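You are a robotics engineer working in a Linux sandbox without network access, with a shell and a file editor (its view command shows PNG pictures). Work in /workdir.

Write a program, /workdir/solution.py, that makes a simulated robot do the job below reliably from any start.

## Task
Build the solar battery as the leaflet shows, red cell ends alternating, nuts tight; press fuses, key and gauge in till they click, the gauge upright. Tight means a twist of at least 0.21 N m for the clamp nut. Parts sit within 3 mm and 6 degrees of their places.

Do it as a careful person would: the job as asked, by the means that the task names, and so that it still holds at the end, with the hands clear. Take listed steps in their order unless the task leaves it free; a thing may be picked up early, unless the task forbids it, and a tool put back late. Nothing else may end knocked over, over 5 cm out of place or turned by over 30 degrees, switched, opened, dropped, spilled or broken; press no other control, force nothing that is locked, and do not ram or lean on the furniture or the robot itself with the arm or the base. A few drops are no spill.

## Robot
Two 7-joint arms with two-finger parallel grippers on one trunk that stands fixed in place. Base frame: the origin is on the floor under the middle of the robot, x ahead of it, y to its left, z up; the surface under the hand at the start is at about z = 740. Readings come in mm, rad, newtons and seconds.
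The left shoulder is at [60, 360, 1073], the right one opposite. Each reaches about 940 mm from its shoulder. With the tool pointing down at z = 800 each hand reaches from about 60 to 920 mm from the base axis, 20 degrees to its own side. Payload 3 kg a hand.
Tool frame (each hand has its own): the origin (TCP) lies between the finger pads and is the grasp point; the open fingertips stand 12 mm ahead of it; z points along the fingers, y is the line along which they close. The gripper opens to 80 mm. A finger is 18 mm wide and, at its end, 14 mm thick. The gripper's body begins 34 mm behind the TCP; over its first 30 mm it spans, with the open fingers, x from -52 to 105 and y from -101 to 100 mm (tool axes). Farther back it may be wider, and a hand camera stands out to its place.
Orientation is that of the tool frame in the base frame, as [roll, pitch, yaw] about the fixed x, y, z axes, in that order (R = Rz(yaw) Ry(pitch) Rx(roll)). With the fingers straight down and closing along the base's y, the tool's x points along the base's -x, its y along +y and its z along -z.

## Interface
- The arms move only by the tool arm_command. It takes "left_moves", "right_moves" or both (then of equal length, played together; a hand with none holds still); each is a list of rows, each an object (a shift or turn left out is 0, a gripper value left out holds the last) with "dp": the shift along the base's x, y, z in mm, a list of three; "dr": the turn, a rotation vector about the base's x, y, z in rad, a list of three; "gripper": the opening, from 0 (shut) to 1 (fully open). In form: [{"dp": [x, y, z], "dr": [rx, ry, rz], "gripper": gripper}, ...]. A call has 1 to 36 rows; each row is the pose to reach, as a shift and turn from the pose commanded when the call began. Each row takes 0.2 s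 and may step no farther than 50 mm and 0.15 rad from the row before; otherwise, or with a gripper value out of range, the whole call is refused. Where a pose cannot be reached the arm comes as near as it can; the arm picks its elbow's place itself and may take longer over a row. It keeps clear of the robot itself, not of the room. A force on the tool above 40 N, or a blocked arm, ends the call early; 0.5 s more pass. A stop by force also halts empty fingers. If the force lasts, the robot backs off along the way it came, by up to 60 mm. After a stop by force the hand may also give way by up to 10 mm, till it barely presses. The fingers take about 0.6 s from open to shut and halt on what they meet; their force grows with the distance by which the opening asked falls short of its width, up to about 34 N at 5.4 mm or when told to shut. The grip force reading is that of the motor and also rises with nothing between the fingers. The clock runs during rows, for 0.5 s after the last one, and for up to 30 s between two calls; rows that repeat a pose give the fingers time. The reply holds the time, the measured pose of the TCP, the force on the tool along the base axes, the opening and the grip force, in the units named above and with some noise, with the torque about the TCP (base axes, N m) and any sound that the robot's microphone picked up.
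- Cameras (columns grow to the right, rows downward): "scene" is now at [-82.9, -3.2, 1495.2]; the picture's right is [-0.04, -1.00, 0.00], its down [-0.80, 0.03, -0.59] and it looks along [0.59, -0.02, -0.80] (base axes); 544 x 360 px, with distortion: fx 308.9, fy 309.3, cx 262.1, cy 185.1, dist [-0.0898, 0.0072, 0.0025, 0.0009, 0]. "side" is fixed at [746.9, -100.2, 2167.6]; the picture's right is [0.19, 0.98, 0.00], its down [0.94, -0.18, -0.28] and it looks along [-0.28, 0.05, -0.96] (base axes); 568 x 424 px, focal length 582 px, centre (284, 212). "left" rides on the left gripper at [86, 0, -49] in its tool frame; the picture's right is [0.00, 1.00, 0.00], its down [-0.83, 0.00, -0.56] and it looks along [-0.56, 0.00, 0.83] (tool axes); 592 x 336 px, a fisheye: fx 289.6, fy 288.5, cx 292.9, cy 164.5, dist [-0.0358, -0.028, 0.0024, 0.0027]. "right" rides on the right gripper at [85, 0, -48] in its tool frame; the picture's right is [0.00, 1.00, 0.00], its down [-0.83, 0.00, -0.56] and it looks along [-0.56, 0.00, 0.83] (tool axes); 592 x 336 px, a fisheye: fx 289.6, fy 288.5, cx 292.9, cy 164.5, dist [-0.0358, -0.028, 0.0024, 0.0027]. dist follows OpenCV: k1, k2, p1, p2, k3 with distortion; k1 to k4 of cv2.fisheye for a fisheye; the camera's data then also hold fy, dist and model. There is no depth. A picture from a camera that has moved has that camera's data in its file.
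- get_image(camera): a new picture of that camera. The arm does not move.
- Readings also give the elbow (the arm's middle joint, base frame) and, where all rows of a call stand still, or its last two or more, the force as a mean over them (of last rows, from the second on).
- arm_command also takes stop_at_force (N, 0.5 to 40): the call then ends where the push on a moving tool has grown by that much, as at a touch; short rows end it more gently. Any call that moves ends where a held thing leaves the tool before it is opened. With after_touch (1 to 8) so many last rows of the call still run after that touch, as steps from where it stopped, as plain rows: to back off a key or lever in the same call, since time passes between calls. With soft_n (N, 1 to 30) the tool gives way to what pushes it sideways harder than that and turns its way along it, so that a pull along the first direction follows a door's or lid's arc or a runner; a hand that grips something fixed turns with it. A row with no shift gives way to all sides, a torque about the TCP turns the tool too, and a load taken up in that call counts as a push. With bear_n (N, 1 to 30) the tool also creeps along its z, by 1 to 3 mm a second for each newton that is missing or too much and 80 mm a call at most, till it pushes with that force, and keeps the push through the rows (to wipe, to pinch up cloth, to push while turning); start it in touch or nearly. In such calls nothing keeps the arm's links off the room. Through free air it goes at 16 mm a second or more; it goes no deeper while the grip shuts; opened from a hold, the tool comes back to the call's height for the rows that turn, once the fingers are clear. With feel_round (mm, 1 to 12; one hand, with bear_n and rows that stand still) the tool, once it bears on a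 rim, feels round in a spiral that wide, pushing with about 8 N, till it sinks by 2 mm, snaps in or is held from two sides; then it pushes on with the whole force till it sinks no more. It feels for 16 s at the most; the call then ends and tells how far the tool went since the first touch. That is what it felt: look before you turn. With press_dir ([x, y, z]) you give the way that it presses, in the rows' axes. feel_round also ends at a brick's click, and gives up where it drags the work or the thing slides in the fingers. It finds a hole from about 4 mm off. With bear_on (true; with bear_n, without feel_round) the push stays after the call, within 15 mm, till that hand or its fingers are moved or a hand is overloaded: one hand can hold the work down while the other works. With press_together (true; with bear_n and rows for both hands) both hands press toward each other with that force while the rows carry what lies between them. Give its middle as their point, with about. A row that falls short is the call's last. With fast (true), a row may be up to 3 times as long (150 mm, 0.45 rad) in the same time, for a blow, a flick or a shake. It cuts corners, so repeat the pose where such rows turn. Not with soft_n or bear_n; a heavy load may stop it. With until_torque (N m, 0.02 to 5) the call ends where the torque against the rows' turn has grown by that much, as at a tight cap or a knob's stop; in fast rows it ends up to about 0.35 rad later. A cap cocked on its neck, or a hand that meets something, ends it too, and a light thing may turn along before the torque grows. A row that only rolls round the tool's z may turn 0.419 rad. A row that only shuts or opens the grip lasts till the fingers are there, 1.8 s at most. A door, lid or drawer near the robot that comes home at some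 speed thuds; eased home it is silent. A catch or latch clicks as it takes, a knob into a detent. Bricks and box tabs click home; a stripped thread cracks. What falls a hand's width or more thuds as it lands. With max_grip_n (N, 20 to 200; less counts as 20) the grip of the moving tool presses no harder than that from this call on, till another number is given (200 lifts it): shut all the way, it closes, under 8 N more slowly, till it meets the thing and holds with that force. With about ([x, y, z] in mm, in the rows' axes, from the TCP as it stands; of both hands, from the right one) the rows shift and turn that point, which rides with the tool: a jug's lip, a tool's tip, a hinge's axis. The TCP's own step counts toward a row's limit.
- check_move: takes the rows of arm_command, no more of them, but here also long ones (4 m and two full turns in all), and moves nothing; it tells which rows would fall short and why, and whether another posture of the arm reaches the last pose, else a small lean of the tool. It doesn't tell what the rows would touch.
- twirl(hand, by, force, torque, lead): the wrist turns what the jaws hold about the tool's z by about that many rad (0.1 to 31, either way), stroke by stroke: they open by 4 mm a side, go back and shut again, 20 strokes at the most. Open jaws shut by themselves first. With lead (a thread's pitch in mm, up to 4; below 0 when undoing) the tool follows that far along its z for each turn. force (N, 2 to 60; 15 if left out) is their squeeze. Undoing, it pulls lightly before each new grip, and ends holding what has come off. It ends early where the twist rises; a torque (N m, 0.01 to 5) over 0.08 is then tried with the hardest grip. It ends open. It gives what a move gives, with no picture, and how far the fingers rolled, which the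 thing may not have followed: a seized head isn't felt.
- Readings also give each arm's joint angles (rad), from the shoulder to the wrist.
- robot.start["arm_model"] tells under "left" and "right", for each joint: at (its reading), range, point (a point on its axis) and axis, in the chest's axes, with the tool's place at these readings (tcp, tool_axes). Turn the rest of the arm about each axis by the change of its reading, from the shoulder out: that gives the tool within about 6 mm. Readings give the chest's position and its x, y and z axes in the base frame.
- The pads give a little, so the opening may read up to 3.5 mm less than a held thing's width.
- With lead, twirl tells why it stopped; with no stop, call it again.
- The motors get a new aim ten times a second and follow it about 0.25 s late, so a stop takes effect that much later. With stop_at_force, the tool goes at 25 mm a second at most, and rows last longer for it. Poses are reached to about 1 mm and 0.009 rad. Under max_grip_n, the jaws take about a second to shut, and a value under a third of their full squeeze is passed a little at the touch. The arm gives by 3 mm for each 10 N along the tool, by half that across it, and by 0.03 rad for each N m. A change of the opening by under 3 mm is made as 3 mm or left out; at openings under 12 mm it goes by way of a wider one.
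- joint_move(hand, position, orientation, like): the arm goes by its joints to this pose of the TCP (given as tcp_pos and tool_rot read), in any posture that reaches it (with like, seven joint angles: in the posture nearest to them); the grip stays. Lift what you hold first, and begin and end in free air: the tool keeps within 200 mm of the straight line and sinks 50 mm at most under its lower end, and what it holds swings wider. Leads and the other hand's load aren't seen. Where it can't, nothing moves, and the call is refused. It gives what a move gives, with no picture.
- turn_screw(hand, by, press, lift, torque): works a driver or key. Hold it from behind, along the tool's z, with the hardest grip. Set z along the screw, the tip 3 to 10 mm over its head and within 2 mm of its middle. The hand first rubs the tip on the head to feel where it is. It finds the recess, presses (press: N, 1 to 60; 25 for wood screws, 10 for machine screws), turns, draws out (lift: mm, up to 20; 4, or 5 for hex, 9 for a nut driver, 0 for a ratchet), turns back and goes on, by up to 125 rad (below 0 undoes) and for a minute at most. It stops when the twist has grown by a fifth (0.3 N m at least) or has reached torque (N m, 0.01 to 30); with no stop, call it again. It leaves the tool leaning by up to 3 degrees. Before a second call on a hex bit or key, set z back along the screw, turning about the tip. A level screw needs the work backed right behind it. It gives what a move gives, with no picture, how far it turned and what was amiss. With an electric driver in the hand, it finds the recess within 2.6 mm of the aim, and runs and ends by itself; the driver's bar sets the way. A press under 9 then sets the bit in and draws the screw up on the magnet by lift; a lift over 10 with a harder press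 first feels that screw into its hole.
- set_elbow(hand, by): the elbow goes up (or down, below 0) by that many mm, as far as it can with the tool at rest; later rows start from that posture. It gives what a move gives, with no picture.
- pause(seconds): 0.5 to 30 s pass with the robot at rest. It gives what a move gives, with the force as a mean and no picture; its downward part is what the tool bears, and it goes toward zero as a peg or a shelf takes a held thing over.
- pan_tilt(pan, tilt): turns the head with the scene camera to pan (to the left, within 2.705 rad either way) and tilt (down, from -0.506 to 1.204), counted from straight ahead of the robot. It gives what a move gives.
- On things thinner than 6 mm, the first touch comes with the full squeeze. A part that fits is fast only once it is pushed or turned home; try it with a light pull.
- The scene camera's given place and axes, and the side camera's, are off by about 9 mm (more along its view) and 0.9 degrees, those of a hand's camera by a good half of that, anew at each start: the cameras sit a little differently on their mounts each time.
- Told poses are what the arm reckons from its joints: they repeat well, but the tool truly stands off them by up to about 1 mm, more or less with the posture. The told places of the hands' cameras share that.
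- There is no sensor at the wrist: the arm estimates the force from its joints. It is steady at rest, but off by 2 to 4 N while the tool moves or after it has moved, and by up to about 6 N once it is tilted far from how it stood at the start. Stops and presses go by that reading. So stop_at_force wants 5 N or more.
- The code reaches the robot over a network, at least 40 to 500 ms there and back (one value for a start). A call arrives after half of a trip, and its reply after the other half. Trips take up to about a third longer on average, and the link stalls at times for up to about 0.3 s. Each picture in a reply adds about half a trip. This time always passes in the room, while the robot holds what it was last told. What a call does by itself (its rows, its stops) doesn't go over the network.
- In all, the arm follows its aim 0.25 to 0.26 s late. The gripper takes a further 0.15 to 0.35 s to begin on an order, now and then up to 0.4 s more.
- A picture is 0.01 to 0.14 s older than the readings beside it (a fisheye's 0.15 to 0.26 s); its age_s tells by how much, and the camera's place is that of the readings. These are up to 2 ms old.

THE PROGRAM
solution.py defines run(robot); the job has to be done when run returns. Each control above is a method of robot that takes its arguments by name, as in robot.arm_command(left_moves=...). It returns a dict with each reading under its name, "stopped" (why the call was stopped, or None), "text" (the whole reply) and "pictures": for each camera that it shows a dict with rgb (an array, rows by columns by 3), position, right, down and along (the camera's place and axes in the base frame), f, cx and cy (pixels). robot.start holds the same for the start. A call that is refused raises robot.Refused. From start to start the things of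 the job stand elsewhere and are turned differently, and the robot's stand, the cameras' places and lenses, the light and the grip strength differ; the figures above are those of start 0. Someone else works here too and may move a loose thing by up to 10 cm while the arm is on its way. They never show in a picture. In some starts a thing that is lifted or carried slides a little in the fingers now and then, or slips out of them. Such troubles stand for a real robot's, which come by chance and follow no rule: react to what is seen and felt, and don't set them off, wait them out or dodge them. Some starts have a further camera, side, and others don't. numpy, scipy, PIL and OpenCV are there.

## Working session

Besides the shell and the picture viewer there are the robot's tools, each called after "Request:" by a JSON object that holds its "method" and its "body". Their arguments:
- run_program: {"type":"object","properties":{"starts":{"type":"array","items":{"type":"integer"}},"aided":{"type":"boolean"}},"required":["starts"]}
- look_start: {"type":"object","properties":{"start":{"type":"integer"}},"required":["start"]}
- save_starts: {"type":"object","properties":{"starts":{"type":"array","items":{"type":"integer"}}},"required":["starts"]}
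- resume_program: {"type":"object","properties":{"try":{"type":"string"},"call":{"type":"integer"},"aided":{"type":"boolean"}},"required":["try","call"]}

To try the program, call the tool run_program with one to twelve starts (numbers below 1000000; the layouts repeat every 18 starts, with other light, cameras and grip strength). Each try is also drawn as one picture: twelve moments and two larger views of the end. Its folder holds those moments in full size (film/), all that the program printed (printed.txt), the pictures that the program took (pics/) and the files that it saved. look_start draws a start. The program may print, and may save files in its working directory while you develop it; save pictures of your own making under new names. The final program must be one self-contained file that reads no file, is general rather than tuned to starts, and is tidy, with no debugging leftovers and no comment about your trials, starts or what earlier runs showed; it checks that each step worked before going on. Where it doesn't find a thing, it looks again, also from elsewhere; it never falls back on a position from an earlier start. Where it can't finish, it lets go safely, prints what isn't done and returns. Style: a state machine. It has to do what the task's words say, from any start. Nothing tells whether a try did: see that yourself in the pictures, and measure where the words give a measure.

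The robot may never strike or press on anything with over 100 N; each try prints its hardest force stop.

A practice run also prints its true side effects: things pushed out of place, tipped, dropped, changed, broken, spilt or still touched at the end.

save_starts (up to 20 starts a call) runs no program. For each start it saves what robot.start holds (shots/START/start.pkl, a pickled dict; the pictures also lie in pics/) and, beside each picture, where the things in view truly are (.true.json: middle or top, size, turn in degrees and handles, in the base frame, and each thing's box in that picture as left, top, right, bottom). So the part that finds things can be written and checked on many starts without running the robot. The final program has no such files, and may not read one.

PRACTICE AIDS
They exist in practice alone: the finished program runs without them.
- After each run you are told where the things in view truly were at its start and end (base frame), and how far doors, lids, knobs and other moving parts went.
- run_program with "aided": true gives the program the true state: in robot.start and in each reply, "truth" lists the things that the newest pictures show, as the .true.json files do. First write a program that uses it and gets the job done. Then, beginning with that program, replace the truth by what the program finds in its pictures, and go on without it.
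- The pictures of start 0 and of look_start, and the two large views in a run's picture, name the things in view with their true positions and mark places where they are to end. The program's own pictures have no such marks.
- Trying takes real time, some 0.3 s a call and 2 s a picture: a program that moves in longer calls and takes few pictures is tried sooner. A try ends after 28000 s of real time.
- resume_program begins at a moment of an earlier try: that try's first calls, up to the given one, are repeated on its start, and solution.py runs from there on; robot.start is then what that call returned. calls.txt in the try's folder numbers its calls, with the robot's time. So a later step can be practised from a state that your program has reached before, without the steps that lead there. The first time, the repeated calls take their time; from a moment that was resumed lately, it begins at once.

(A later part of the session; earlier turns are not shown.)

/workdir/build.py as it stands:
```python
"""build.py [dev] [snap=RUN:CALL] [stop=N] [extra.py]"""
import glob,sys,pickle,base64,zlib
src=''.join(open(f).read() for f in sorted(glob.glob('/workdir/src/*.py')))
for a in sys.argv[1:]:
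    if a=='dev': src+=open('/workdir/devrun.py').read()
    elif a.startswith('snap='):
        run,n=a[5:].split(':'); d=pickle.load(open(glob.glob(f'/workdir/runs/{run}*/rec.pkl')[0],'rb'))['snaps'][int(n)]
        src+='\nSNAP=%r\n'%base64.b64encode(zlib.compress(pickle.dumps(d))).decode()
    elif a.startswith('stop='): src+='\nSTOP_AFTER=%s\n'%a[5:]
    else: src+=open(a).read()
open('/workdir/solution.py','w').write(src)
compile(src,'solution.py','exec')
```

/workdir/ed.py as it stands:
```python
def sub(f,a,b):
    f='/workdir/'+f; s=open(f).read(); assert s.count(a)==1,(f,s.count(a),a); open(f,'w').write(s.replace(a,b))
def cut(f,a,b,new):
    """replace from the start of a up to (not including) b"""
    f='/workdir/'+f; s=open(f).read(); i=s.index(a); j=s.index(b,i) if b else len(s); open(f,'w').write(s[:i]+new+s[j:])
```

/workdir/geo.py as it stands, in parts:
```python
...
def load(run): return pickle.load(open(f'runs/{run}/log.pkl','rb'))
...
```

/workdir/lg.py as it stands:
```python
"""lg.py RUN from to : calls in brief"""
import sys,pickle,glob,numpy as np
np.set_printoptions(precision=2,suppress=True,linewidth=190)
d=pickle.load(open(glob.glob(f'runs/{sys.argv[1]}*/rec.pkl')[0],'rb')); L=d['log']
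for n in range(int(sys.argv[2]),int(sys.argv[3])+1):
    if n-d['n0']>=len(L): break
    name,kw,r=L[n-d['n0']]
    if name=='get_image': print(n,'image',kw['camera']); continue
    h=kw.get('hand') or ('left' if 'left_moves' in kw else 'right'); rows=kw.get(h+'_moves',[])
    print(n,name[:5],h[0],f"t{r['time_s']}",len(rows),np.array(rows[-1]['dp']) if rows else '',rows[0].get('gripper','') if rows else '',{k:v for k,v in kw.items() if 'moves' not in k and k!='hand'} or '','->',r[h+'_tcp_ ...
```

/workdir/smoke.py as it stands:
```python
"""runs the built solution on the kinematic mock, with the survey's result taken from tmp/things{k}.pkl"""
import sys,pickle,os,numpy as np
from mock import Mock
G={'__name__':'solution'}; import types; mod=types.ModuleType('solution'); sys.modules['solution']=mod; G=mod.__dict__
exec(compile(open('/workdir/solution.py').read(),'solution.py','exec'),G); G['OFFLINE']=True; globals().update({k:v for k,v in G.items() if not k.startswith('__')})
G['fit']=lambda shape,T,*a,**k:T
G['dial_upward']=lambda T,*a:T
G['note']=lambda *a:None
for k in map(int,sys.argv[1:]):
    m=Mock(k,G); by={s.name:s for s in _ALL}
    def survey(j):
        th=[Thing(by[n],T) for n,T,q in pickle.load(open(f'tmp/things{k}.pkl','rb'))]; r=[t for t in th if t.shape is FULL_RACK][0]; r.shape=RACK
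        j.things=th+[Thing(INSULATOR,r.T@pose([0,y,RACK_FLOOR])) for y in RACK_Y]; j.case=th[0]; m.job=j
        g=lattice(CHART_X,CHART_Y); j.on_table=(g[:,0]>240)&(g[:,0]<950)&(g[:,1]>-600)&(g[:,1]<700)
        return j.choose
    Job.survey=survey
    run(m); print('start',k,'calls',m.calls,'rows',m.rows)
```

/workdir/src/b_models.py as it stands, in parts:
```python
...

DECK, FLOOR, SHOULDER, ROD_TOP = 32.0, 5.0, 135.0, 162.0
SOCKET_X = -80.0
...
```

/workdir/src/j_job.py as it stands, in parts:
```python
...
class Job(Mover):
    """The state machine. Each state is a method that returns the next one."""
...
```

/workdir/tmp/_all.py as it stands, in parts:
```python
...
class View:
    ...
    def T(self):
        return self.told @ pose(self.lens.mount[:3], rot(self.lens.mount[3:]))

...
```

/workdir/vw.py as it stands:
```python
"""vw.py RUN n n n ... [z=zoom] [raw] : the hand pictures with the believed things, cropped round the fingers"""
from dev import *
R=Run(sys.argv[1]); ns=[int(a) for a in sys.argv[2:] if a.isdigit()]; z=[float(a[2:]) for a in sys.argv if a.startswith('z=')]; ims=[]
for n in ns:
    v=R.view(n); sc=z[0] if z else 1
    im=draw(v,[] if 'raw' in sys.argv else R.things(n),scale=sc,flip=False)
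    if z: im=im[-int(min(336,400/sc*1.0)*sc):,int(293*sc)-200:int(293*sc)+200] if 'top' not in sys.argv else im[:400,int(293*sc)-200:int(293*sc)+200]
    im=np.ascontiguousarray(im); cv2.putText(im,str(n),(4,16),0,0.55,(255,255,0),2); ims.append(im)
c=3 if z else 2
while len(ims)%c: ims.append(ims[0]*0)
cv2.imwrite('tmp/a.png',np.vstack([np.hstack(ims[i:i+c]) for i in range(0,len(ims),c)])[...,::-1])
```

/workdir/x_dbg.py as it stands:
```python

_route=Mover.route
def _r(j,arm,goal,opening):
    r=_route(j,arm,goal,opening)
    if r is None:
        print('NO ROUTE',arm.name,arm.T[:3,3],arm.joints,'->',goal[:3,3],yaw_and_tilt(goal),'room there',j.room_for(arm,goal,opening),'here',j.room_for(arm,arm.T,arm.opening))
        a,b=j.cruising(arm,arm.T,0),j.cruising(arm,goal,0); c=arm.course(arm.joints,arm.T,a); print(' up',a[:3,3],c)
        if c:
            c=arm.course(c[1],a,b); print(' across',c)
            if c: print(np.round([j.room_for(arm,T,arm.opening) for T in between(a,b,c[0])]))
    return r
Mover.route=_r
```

Request:
{"method": "resume_program", "body": {"try": "009_start0", "call": 42}}

```text
start 0: the program ran to its end; ended at 423 s after 221 calls; force stops 0; side effects: none; picture: runs/010_start0/film.png
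truly, at the start (base frame, mm): battery cell middle [319.0, 203.0, 798.0], turned -23.0 degrees; battery cell middle [402.0, 362.0, 798.0], turned 139.0 degrees; battery cell middle [584.0, 258.0, 798.0], turned 74.0 degrees; battery cell middle [509.0, 181.0, 798.0], turned -58.0 degrees; insulating plate middle [417.0, 275.0, 782.0], turned -92.0 degrees; copper link middle [606.0, -7.0, 749.0], turned -133.0 degrees; insulating plate middle [415.0, 230.0, 782.0], turned -92.0 degrees; copper link middle [283.0, 52.0, 749.0], turned 96.0 degrees; insulating plate middle [413.0, 185.0, 782.0], turned -92.0 degrees; copper link middle [462.0, -184.0, 749.0], turned -8.0 degrees; red terminal middle [440.0, -258.0, 761.0], turned -73.0 degrees; black terminal middle [418.0, -328.0, 761.0], turned -132.0 degrees; pressure plate middle [342.0, 13.0, 746.0], turned -91.0 degrees; clamp nut middle [458.0, -466.0, 748.0], turned 126.0 degrees; clamp nut middle [684.0, -277.0, 748.0], turned -178.0 degrees; red fuse middle [583.0, -472.0, 744.0], turned 82.0 degrees
truly, at the end (base frame, mm): battery cell middle [319.0, 203.0, 798.0], turned -23.0 degrees; battery cell middle [402.0, 362.0, 798.0], turned 139.0 degrees; battery cell middle [584.0, 258.0, 798.0], turned 74.0 degrees; battery cell middle [509.0, 181.0, 798.0], turned -58.0 degrees; insulating plate middle [520.0, 44.0, 785.0], turned -90.0 degrees; copper link middle [606.0, -7.0, 749.0], turned -133.0 degrees; insulating plate middle [415.0, 230.0, 782.0], turned -92.0 degrees; copper link middle [283.0, 52.0, 749.0], turned 96.0 degrees; insulating plate middle [413.0, 185.0, 782.0], turned -92.0 degrees; copper link middle [462.0, -184.0, 749.0], turned -8.0 degrees; red terminal middle [440.0,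 -258.0, 761.0], turned -73.0 degrees; black terminal middle [418.0, -328.0, 761.0], turned -132.0 degrees; pressure plate middle [642.0, 380.0, 746.0], turned 180.0 degrees; clamp nut middle [458.0, -466.0, 748.0], turned 126.0 degrees; clamp nut middle [684.0, -277.0, 748.0], turned -178.0 degrees; red fuse middle [440.0, 98.0, 777.0], turned 90.0 degrees
y as much as was asked; the commanded pose now lies on the row's line, as far along as the tool got
    sunk [-0.21 -0.98 12.47] [ 1.3 -1.7  2.3]
      [209] arm_command: heard: snap
    pressed [-0.51 -1.88 -2.53] [-1.3 -4.4  6.4]
    check [ 0.47 -2.26 -2.57  0.01 -0.03 -0.01] 0.71
@214 gauge at [ 291. -281.  753.] left w38 p[ 0.  0. 28.] z[ 0.  0. -1.] to [ 440. -100.  758.] yaw -2.4 cpu 9
    sight 217 [ 0.4   0.1  -2.15] [0.1 0.1 0. ] 0.71
    sight 219 [0.15 0.12 0.22] [ 0.3  0.1 -0.1] 0.64
    sight 222 [-0.17  0.11  0.15] [0.3 0.2 1.1] 0.47
    in hand 225 [-0.1  -0.08 -0.  ] [-0.  0.  0.] w 36.7 0.44
    over [ 0.31 -0.19 17.11] [-0.02  0.05 -0.2 ]
      [232] arm_command: stopped in row 6 (left hand): the force on the tool changed by as much as was asked; the commanded pose now lies on the row's line, as far along as the tool got
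    sunk [-0.19 -0.89 11.21] [-0.2 -0.3  1.4]
      [233] arm_command: the left tool went since the first touch: [-1.4, -0.3, 0.1] | stopped in row 3 (left hand): it sank and bears again, or is held from two sides; the commanded pose is now the measured one
    felt [-2.79 -1.59 -0.39] [-0.2  1.   1.5]
      [235] arm_command: heard: snap
    pressed [-2.59 -1.19 -1.59] [-1.6  2.8  8.3]
    check [-0.56 -0.65 -1.58  0.02 -0.03 -0.  ] 0.76
@240 insulating plate at [417. 275. 782.] right w58 p[ 0. -0. 69.] z[-0.    0.15 -0.99] to [520.  44. 745.] yaw 1.6 cpu 11
    sight 243 [ 0.42 -0.93 -0.1 ] [-0.   0.   0.7] 0.68
    sight 245 [-0.19  0.21  0.46] [-0.  -0.  -0.4] 0.72
    sight 248 [-0.23  0.63 -0.37] [ 0.2 -0.1  0. ] 0.85
    in hand 251 [-0.17 -0.3  -0.  ] [ 0. -0. -0.] w 57.4 0.74
    over [-0.38  1.   38.72] [-0.31  0.13 -0.01]
      [258] arm_command: stopped in row 20 (right hand): the force on the tool changed by as much as was asked; the commanded pose now lies on the row's line, as far along as the tool got
    sunk [ 0.32 -0.    3.42] [-1.3  2.   2.5]
    check [0.25 0.1  2.44 0.   0.   0.  ] 0.93
@262 insulating plate at [415. 230. 782.] left w58 p[-0.  1. 71.] z[ 0.   -0.43 -0.9 ] to [520.  -0. 745.] yaw -1.6 cpu 13
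Traceback (most recent call last):
  File "solution.py", line 1811, in run
    job.run(job.choose if d else job.find_case)
    ~~~~~~~^^^^^^^^^^^^^^^^^^^^^^^^^^^^^^^^^^^^
  File "solution.py", line 1544, in run
    state = state()
  File "solution.py", line 1595, in approach
    raise Trouble(f"no way to the {part.shape.name}")
<run_path>.Trouble: no way to the insulating plate

calls 263 cpu 13
```

```bash
cd /workdir; cut -c1-200 runs/010_start0/printed.txt | grep -v "stopped in row" | head -90; ls runs/010_start0/pics | head -12
```

```text
@42 red fuse at [ 585. -473.  744.] right w29 p[-11.   0.  14.] z[0.96 0.   0.3 ] > w9 p[ 0. -1. 33.] z[ 0.    0.43 -0.9 ] to [440.  98. 760.] yaw -1.6 cpu 1
    sight 44 [ 0.12 -0.67 -0.15] [0.  0.1 0.1] 0.79
    sight 46 [ 0.97 -0.38 -1.72] [-0.   0.2 -0.4] 0.79
    sight 49 [-0.18  0.05  0.14] [-0.1  0.1 -0.1] 0.4
    in hand 52 [-0.01 -0.13 -0.  ] [-0. -0.  0.] w 28.3 0.4
    sight 57 [-1.34 -0.85  1.02] [ 0.1 -0.4  0.1] 0.77
    sight 59 [ 0.09  0.16 -0.26] [ 0.9 -0.4 -0. ] 0.78
    sight 62 [ 1.01 -0.51 -4.1 ] [ 0.2 -0.7  0.2] 0.79
    in hand 66 [0.01 0.07 0.  ] [-0.4  0.  -0.3] w 8.4 0.58
    over [-0.33  0.45 16.17] [ 0.15  0.29 -0.21]
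    sunk [-0.13  0.45 12.37] [ 0.2 -0.9  1.4]
    felt [ 0.37 -0.95  4.67] [-0.1 -0.6  0.9]
      [77] arm_command: heard: snap
    pressed [ 0.37 -1.55 -0.13] [-1.3 -1.8  4.7]
    check [ 1.16 -0.26 -0.53  0.02 -0.06 -0.01] 0.76
@82 blue fuse at [ 390. -249.  744.] right w29 p[-10.   0.  12.] z[0.99 0.   0.15] > w9 p[ 0.  0. 30.] z[ 0.  0. -1.] to [440.  52. 760.] yaw -1.6 cpu 3
    sight 85 [-0.19 -0.09 -0.82] [-0.1  0.  -0.5] 0.85
    sight 87 [-0.02  0.3  -0.43] [-0.2  0.   0.7] 0.78
    sight 90 [-0.34 -0.32  0.56] [0.  0.1 0.1] 0.75
    in hand 93 [-0.23 -0.13 -0.01] [ 0. -0.  0.] w 28.3 0.65
    sight 97 [-0.66 -0.86 -0.61] [-0.8 -0.8 -0.2] 0.85
    sight 99 [-0.21  0.57  0.69] [ 0.3  0.4 -0.1] 0.75
    sight 102 [-0.02  0.   -0.01] [-0.3  0.2 -0.1] 0.76
    in hand 106 [-0.05  0.35 -0.  ] [ 0.3 -0.  -0.1] w 8.4 0.71
    over [ 0.1   0.02 16.24] [-0.16  0.4  -0.23]
    sunk [-0.4  -0.98  5.54] [ 0.3 -0.2  2.1]
      [115] arm_command: heard: snap
    pressed [ 0.1  -0.78  0.44] [-0.2 -1.4  5.2]
    check [ 0.23 -2.84 -2.2  -0.04 -0.01  0.02] 0.81
@120 pressure plate at [343.  13. 746.] left w54 p[ 0.  0. 14.] z[ 0.  0. -1.] to [640. 380. 740.] yaw -3.1 cpu 5
    sight 122 [-0.17 -0.11  0.11] [ 0.1  0.  -0.2] 0.95
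    sight 124 [-0.04 -0.19 -0.36] [-0.1 -0.1  0. ] 0.93
    sight 127 [-0.02 -0.06 -0.08] [-0.  0.  0.] 0.58
    in hand 130 [-0.13  0.27  0.  ] [-0.  0. -0.] w 53.8 0.6
    sight 137 [ 1.76 -0.22 -0.12] [-0.  -0.  -0.5] 0.93
@137 yellow fuse at [ 638. -398.  744.] right w29 p[-11.   0.  17.] z[0.96 0.   0.3 ] > w9 p[ 0.  0. 30.] z[ 0.  0. -1.] to [440.   6. 760.] yaw -1.6 cpu 6
    sight 139 [-0.97 -0.4  -0.96] [ 0.  -0.2 -0.2] 0.8
    sight 141 [-0.73 -0.21 -0.92] [0.  0.  0.2] 0.72
    sight 144 [ 0.63 -0.21  0.68] [-0.  -0.3 -0.4] 0.58
    in hand 147 [-0.14  0.37 -0.  ] [-0.  0.  0.] w 28.3 0.4
    sight 151 [-0.48 -0.46 -0.88] [ 1.1  1.1 -0.3] 0.84
    sight 153 [-0.26 -0.36 -0.04] [-1.1  0.4  0.4] 0.88
    sight 156 [-0.1   0.03  0.08] [-0.3  0.7 -0.4] 0.71
    in hand 160 [-0.05  0.16 -0.  ] [0.5 0.  0.4] w 8.4 0.65
    over [ 0.53 -0.13 16.48] [ 0.22 -0.13  0.14]
    sunk [-0.67  0.37 10.78] [-1.5  0.1  0.5]
    felt [-0.17  0.37  4.38] [-0.2  0.7  0.3]
      [171] arm_command: heard: snap
    pressed [-0.07 -0.73 -0.32] [-0.9 -0.5  5.5]
    check [ 0.42  1.2   0.99  0.04 -0.    0.01] 0.79
@176 key at [ 474. -389.  751.] right w34 p[-8.  0. 23.] z[0.95 0.   0.31] > w10 p[ 0.  0. 33.] z[ 0.  0. -1.] to [440. -46. 756.] yaw -1.6 cpu 7
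    sight 178 [ 0.22 -0.64 -1.14] [ 0.   0.1 -0.6] 0.73
    sight 180 [ 0.5  -0.18 -0.73] [-0.   0.3  0.4] 0.68
    sight 183 [ 0.11  0.04 -0.09] [-0.1  0.2 -0. ] 0.56
    in hand 186 [-0.21 -0.07 -0.01] [-0. -0. -0.] w 33.4 0.62
    sight 191 [-0.82 -0.59 -4.32] [ 1.1  0.1 -0.2] 0.8
    sight 193 [ 1.27 -0.68 -2.37] [-0.5  0.5  0. ] 0.79
    sight 196 [ 0.32 -0.22 -0.52] [-0.1  0.1 -0. ] 0.55
    in hand 200 [0.02 0.06 0.  ] [ 0.3 -0.   0.1] w 8.6 0.56
    over [-0.01 -0.38 20.27] [-0.05  0.1   0.18]
    sunk [-0.21 -0.98 12.47] [ 1.3 -1.7  2.3]
      [209] arm_command: heard: snap
    pressed [-0.51 -1.88 -2.53] [-1.3 -4.4  6.4]
    check [ 0.47 -2.26 -2.57  0.01 -0.03 -0.01] 0.71
@214 gauge at [ 291. -281.  753.] left w38 p[ 0.  0. 28.] z[ 0.  0. -1.] to [ 440. -100.  758.] yaw -2.4 cpu 9
    sight 217 [ 0.4   0.1  -2.15] [0.1 0.1 0. ] 0.71
    sight 219 [0.15 0.12 0.22] [ 0.3  0.1 -0.1] 0.64
    sight 222 [-0.17  0.11  0.15] [0.3 0.2 1.1] 0.47
    in hand 225 [-0.1  -0.08 -0.  ] [-0.  0.  0.] w 36.7 0.44
    over [ 0.31 -0.19 17.11] [-0.02  0.05 -0.2 ]
    sunk [-0.19 -0.89 11.21] [-0.2 -0.3  1.4]
    felt [-2.79 -1.59 -0.39] [-0.2  1.   1.5]
      [235] arm_command: heard: snap
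    pressed [-2.59 -1.19 -1.59] [-1.6  2.8  8.3]
    check [-0.56 -0.65 -1.58  0.02 -0.03 -0.  ] 0.76
@240 insulating plate at [417. 275. 782.] right w58 p[ 0. -0. 69.] z[-0.    0.15 -0.99] to [520.  44. 745.] yaw 1.6 cpu 11
    sight 243 [ 0.42 -0.93 -0.1 ] [-0.   0.   0.7] 0.68
    sight 245 [-0.19  0.21  0.46] [-0.  -0.  -0.4] 0.72
    sight 248 [-0.23  0.63 -0.37] [ 0.2 -0.1  0. ] 0.85
    in hand 251 [-0.17 -0.3  -0.  ] [ 0. -0. -0.] w 57.4 0.74
    over [-0.38  1.   38.72] [-0.31  0.13 -0.01]
    sunk [ 0.32 -0.    3.42] [-1.3  2.   2.5]
    check [0.25 0.1  2.44 0.   0.   0.  ] 0.93
@262 insulating plate at [415. 230. 782.] left w58 p[-0.  1. 71.] z[ 0.   -0.43 -0.9 ] to [520.  -0. 745.] yaw -1.6 cpu 13
Traceback (most recent call last):
  File "solution.py", line 1811, in run
    job.run(job.choose if d else job.find_case)
    ~~~~~~~^^^^^^^^^^^^^^^^^^^^^^^^^^^^^^^^^^^^
  File "solution.py", line 1544, in run
    state = state()
052_left.json
052_left.png
054_right.json
054_right.png
056_right.json
056_right.png
060_right.json
060_right.png
064_right.json
064_right.png
069_right.json
069_right.png
```

```bash
cd /workdir; export OMP_NUM_THREADS=1 OPENBLAS_NUM_THREADS=1; python3 vw.py 010 49 62 66 183 193 196 200 222 231 z=2; cat runs/010_start0/calls.txt | sed -n '40,48p'
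```

```text
40 59.1 s get_image
41 62.5 s arm_command
42 62.6 s get_image
43 66.0 s arm_command
44 66.1 s get_image
45 67.5 s arm_command
46 67.6 s get_image
47 68.7 s arm_command
48 71.1 s arm_command
```

View /workdir/tmp/a.png

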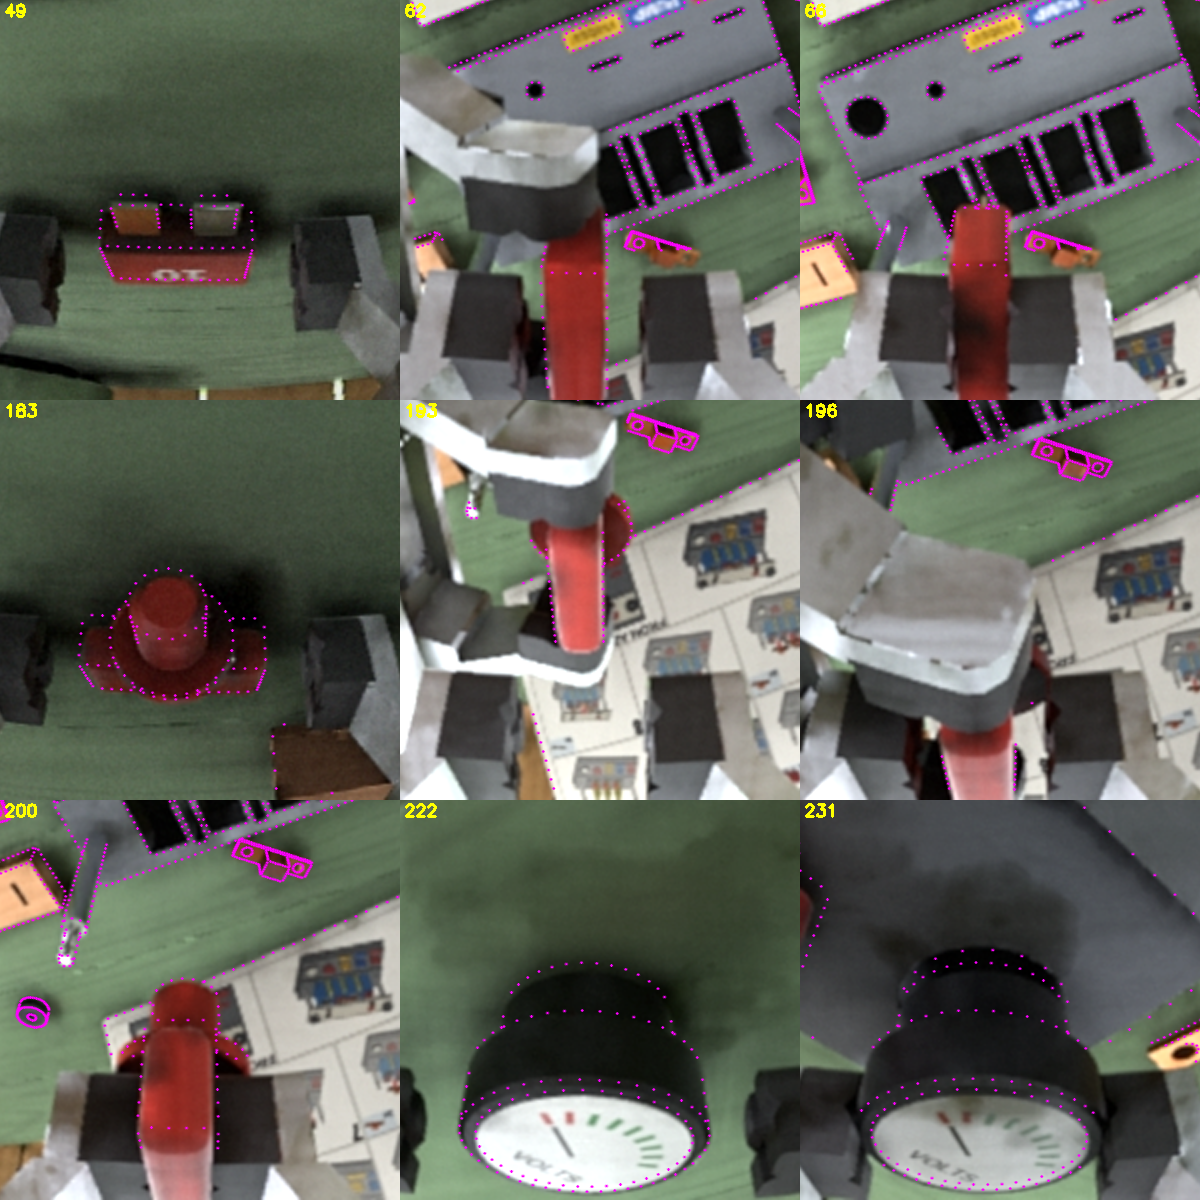

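```bash
cd /workdir; export OMP_NUM_THREADS=1 OPENBLAS_NUM_THREADS=1; python3 - <<'E'
from ed import *
sub('smoke.py',"    Job.survey=survey\n","""    Job.survey=survey
    if G['SNAP']:
        d=pickle.loads(G['_zl'].decompress(G['_b64'].b64decode(G['SNAP'])))
        for n,e in zip(('right','left'),d['arms']):
            a=m.arms[n]; a.T,a.joints=e['T'],e['joints']; m.state.update({n+'_tcp_pos':a.T[:3,3].tolist(),n+'_tool_rot':Rotation.from_matrix(a.T[:3,:3]).as_euler('xyz').tolist(),n+'_joint angles':a.joints.tolist(),n+'_grip_width':e['opening']})
        def rs(j,d,f=restore): f(j,d); m.job=j
        G['restore']=rs
""")
sub('src/b_models.py',"DECK, FLOOR, SHOULDER, ROD_TOP = 32.0, 5.0,","DECK, FLOOR, SHOULDER, ROD_TOP = 32.0, 8.0,")
E
python3 build.py dev x_dbg.py snap=010:262; python3 smoke.py 0 | cut -c1-220 | head -8; python3 lg.py 010 240 264 | grep -v image | tail -5;  python3 -c "
import pickle; d=pickle.load(open('runs/010_start0/rec.pkl','rb')); print([a['joints'] for a in d['snaps'][262]['arms']]); print(d['log'][-1][2]['text'])"
```

```text
@262 insulating plate at [415. 230. 782.] left w58 p[-0.  1. 71.] z[ 0.   -0.43 -0.9 ] to [520.  -0. 748.] yaw -1.6 cpu 1
NO ROUTE left [ 420.1  645.1 1080.2] [-2.46  0.79  2.    2.29 -0.73  1.32 -0.1 ] -> [415.05 231.45 925.37] (1.5254577435166543, array([-0.45,  0.02,  0.  ])) room there 20.0 here 20.0
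 up [ 420.1  645.1 1080.2] (0, array([-2.46,  0.79,  2.  ,  2.29, -0.73,  1.32, -0.1 ]))
 across None
Traceback (most recent call last):
  File "solution.py", line 1811, in run
    job.run(job.choose if d else job.find_case)
    ~~~~~~~^^^^^^^^^^^^^^^^^^^^^^^^^^^^^^^^^^^^
256 arm_c r t409.4 2 [ -0.42   0.4  -13.82]   -> [519.8, 43.9, 853.2]  F [-0.6, 0.7, 0.0] w 57.4 34.2 
258 arm_c r t414.2 25 [  0.38  -1.   -46.72]  {'stop_at_force': 7} -> [520.5, 42.9, 817.9]  F [-1.3, 2.0, 2.5] w 57.4 34.2 stopped in row 20 (r
260 arm_c r t416.1 3 [0. 0. 0.] 0.95  -> [520.5, 42.9, 817.9]  F [-1.2, 1.8, 2.1] w 76.3 0.0 
261 arm_c r t417.8 5 [ 0.  0. 75.]   -> [520.0, 42.5, 892.7]  F [0.5, 1.9, 1.6] w 76.3 0.0 
263 arm_c r t422.9 16 [-100.   -532.54  187.3 ]   -> [419.8, -490.1, 1080.3]  F [-0.2, 0.4, -0.4] w 76.3 0.0 
[array([-1.662, -0.564,  2.321,  2.012,  0.771,  0.775, -1.382]), array([-2.463,  0.789,  2.004,  2.293, -0.726,  1.323, -0.099])]
time_s: 422.9
left_tcp_pos: [419.8, 644.4, 1080.3]
left_tool_rot: [-3.141, 0.004, 3.14]
left_contact_force: [0.2, 0.0, 1.6]
left_mean force: [0.24, 0.04, 1.4]
left_torque: [-0.16, -0.15, 0.17]
left_grip_width: 42.7
left_grip_force: 0.1
left_joint angles: [-2.463, 0.791, 2.005, 2.295, -0.726, 1.323, -0.099]
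left_elbow: [-49.0, 543.9, 1320.2]
right_tcp_pos: [419.8, -490.1, 1080.3]
right_tool_rot: [-3.14, 0.0, -3.14]
right_contact_force: [-0.2, 0.4, -0.4]
right_mean force: [-0.31, 0.59, 0.08]
right_torque: [-0.24, 0.05, 0.02]
right_grip_width: 76.3
right_grip_force: 0.0
right_joint angles: [-2.496, 0.817, 2.292, 2.522, -0.607, 1.29, 0.171]
right_elbow: [-57.0, -525.9, 1328.9]
right joints allow a turn about the tool's z of: [2.094, -4.189]
chest position: [-0.1, 0.1, 1073.0]
chest axes: [[1.0, -0.0001, 0.0], [0.0001, 1.0, 0.0], [0.0, 0.0, 1.0]]
head pan, tilt: [-0.04, 0.934]
```

```bash
cd /workdir; python3 - <<'E'
import pickle,numpy as np
np.set_printoptions(precision=2,suppress=True,linewidth=190)
for run in ('009_start0','010_start0'):
  d=pickle.load(open(f'runs/{run}/rec.pkl','rb'))
  for h in ('left','right'):
    last=None
    for i,(name,kw,r) in enumerate(d['log']):
        if name=='arm_command' and h+'_moves' in kw and (run[:3]=='010' or i<43):
            j=np.array(r[h+'_joint angles'])
            if last is None or np.abs(j-last).max()>0.45:
                print(i+d['n0'],h[0],len(kw[h+'_moves']),np.round(r[h+'_tcp_pos']),np.array(r[h+'_tool_rot']),j,np.round(r[h+'_elbow'])); last=j
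E
```

```text
13 l 6 [ 420.  498. 1080.] [ 3.14  0.   -3.14] [-0.12 -0.52 -0.23  2.55 -0.12  1.1  -0.26] [ -30.  368. 1387.]
24 l 6 [491. 399. 955.] [ 3.14 -0.45 -3.14] [-0.02  0.07 -0.06  2.25 -0.03  1.27 -0.06] [ 166.  367. 1382.]
26 l 6 [661. 399. 956.] [ 3.14 -0.45 -3.14] [-0.02  0.56 -0.05  1.52 -0.    1.5  -0.06] [ 297.  368. 1297.]
31 l 6 [492. 139. 956.] [ 3.14 -0.45 -3.14] [0.27 0.19 0.14 2.09 0.15 1.27 0.34] [ 193.  311. 1367.]
33 l 6 [332. 139. 956.] [ 3.14 -0.45 -3.14] [ 0.35 -0.2   0.22  2.58  0.3   1.17  0.39] [  68.  338. 1399.]
35 l 11 [438. -54. 970.] [-3.14 -0.05 -2.24] [ 0.46  0.17  0.36  2.15 -0.02  0.83  1.74] [ 162.  276. 1372.]
37 l 9 [384.  -1. 957.] [-3.14  0.1   3.14] [ 0.45 -0.05  0.41  2.47 -0.1   0.65  0.93] [ 100.  305. 1392.]
39 l 12 [473.  19. 961.] [-3.14 -0.25  1.94] [ 0.36  0.23  0.37  2.05 -0.21  1.11 -0.34] [ 186.  279. 1363.]
41 l 13 [472.  -7. 942.] [-3.14 -0.4   0.64] [ 0.38  0.2   0.44  2.2  -0.68  0.83 -1.2 ] [ 174.  276. 1367.]
1 r 10 [ 342. -399.  956.] [ 3.14 -0.44 -3.14] [ 0.09 -0.37 -0.2   2.73 -0.11  1.22 -0.02] [  23. -379. 1397.]
3 r 6 [ 502. -393.  956.] [-3.14 -0.45 -3.14] [ 0.12  0.1  -0.18  2.21 -0.01  1.27 -0.07] [ 174. -362. 1379.]
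5 r 6 [ 671. -387.  956.] [-3.14 -0.45 -3.14] [ 0.08  0.59 -0.15  1.48  0.06  1.52 -0.08] [ 305. -353. 1289.]
9 r 6 [ 493. -134.  956.] [ 3.14 -0.45 -3.14] [ 0.42  0.2  -0.01  2.08  0.18  1.28  0.33] [ 191. -302. 1366.]
11 r 6 [ 333. -139.  956.] [-3.14 -0.45 -3.14] [ 0.49 -0.2   0.08  2.58  0.27  1.16  0.4 ] [  74. -345. 1399.]
14 r 11 [434.  60. 970.] [-3.14 -0.05  2.24] [0.6  0.17 0.24 2.14 0.01 0.83 1.72] [ 158. -270. 1371.]
16 r 9 [379.   7. 957.] [ 3.14  0.11 -3.14] [ 0.59 -0.04  0.28  2.46 -0.11  0.65  0.95] [ 102. -305. 1392.]
18 r 12 [469. -14. 960.] [ 3.14 -0.25 -1.94] [ 0.49  0.22  0.26  2.05 -0.18  1.11 -0.35] [ 180. -272. 1364.]
20 r 13 [469.  13. 942.] [ 3.14 -0.39 -0.64] [ 0.5   0.2   0.33  2.2  -0.64  0.82 -1.22] [ 169. -270. 1367.]
28 r 23 [ 420. -491. 1080.] [ 3.14  0.   -3.14] [-0.13 -0.53 -0.2   2.56 -0.11  1.1  -0.26] [ -30. -365. 1387.]
53 l 23 [ 420.  490. 1080.] [ 3.14 -0.   -3.14] [-0.26 -0.52 -0.08  2.56 -0.04  1.1  -0.3 ] [ -24.  344. 1388.]
56 l 14 [ 432.   -1. 1183.] [-3.14 -0.45  2.77] [0.21 0.17 0.56 1.55 0.08 1.85 0.41] [ 172.  292. 1372.]
68 l 15 [440.  97. 878.] [-3.13 -0.46  1.57] [ 0.16  0.27  0.56  2.28 -0.56  1.04 -0.46] [ 204.  293. 1358.]
83 l 19 [ 420.  491. 1080.] [-3.14  0.    3.14] [-0.35 -0.52 -0.01  2.56  0.01  1.1  -0.36] [ -20.  332. 1388.]
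96 l 14 [ 430.   -1. 1184.] [-3.14  0.    2.77] [ 0.03 -0.19  0.68  1.94  0.12  1.35  0.31] [  62.  308. 1395.]
108 l 13 [440.  52. 872.] [3.14 0.   1.57] [ 0.11  0.21  0.55  2.44 -0.21  0.53 -0.74] [ 189.  302. 1368.]
126 l 9 [343.  13. 753.] [3.13 0.   1.55] [ 0.43  0.49  0.33  2.48 -0.68  0.24 -0.2 ] [ 246.  245. 1316.]
129 l 6 [344.  13. 863.] [3.14 0.   1.55] [ 0.14  0.15  0.71  2.57 -0.22  0.46 -0.55] [ 159.  292. 1376.]
131 l 20 [639. 381. 824.] [3.14 0.01 0.  ] [-0.3   0.5   0.26  2.1  -0.23  0.57 -3.02] [ 278.  405. 1312.]
150 l 27 [ 430.   -0. 1178.] [-3.14  0.    2.77] [-0.11 -0.22  0.8   1.96  0.16  1.33  0.27] [  54.  300. 1394.]
162 l 13 [440.   5. 871.] [3.13 0.   1.58] [ 0.01  0.33  0.72  2.32 -0.4   0.59 -0.53] [ 221.  305. 1351.]
187 l 17 [ 420.  490. 1080.] [-3.14 -0.   -3.14] [-0.69 -0.54  0.32  2.56  0.18  1.11 -0.5 ] [   3.  279. 1384.]
190 l 14 [ 430.   -1. 1175.] [ 3.14 -0.    2.77] [-0.47 -0.35  1.09  1.95  0.31  1.37  0.15] [  30.  263. 1383.]
202 l 13 [440. -46. 874.] [3.13 0.   1.57] [-0.16  0.58  0.99  2.16 -0.72  0.77 -0.27] [ 279.  326. 1313.]
216 l 15 [ 292. -282.  878.] [3.14 0.01 2.61] [ 0.64  0.78  0.71  1.64 -0.6   0.94  1.04] [ 242.  158. 1254.]
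226 l 21 [ 440. -100.  871.] [-3.14  0.    0.79] [-0.08  0.77  1.04  1.98 -0.86  0.91 -0.94] [ 315.  310. 1270.]
241 l 23 [ 420.  645. 1080.] [-3.14  0.    3.14] [-2.46  0.79  2.    2.29 -0.73  1.32 -0.1 ] [ -48.  544. 1320.]
43 r 9 [ 582. -472.  865.] [-3.14  0.3   3.  ] [-0.1   0.26 -0.07  2.47  0.25  0.11 -0.28] [ 220. -383. 1357.]
54 r 30 [ 426.  -12. 1074.] [-0.01  1.27  1.19] [ 0.42 -0.1   0.1   2.76  2.5   1.5  -2.84] [ 102. -332. 1396.]
67 r 27 [ 420. -490. 1080.] [-3.14  0.    3.14] [-0.59 -0.53  0.22  2.56  0.13  1.11 -0.45] [  -6. -294. 1386.]
84 r 13 [ 388. -253.  865.] [-3.14  0.15 -1.99] [ 0.1  -0.15  0.28  2.94  0.54  0.28 -1.29] [  88. -334. 1397.]
86 r 3 [ 387. -254.  794.] [-3.14  0.15 -1.99] [ 0.1   0.19  0.37  2.83  0.99  0.03 -1.69] [ 191. -317. 1369.]
92 r 6 [ 388. -253.  863.] [-3.14  0.15 -1.98] [ 0.18 -0.14  0.2   2.94  0.51  0.27 -1.27] [  92. -338. 1397.]
94 r 22 [ 427.  -10. 1075.] [0.   1.42 1.2 ] [ 0.85 -0.2  -0.3   2.73  2.44  1.21 -2.82] [  89. -365. 1398.]
107 r 25 [ 420. -490. 1080.] [3.14 0.   3.14] [-0.35 -0.52 -0.    2.56  0.    1.1  -0.35] [ -20. -331. 1388.]
138 r 28 [ 639. -398.  865.] [ 3.14  0.3  -0.2 ] [-0.13  0.52  0.06  1.85  0.01  1.07 -3.02] [ 288. -385. 1306.]
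148 r 34 [ 426.  -11. 1075.] [-0.01  1.26  1.19] [ 0.17 -0.1   0.35  2.76  2.52  1.52 -2.83] [  99. -324. 1395.]
161 r 27 [ 420. -490. 1080.] [-3.14  0.    3.14] [-0.79 -0.56  0.4   2.56  0.24  1.12 -0.55] [   9. -263. 1381.]
177 r 9 [ 480. -391.  866.] [-3.14  0.    2.97] [-0.82  0.05  0.73  2.66 -0.09  0.44  0.17] [ 154. -380. 1385.]
179 r 3 [ 480. -391.  795.] [-3.14  0.    2.97] [-0.7   0.32  0.51  2.61 -0.57  0.29  0.52] [ 215. -437. 1350.]
188 r 31 [ 427.   -7. 1075.] [0.02 1.24 1.22] [-0.03 -0.09  0.57  2.76  2.54  1.55 -2.82] [ 101. -317. 1394.]
201 r 33 [ 420. -490. 1080.] [3.14 0.   3.14] [-0.93 -0.6   0.52  2.55  0.32  1.15 -0.62] [  21. -240. 1374.]
242 r 24 [417. 275. 924.] [-3.14  0.15 -1.62] [-1.51 -0.8   2.39  1.52  0.73  0.96 -0.87] [ 101.  -88. 1249.]
252 r 13 [520.  44. 920.] [ 3.14  0.15 -1.56] [-1.64 -0.51  2.29  2.01  0.71  0.8  -1.35] [ 136. -164. 1323.]
263 r 16 [ 420. -490. 1080.] [-3.14  0.   -3.14] [-2.5   0.82  2.29  2.52 -0.61  1.29  0.17] [ -57. -526. 1329.]
```

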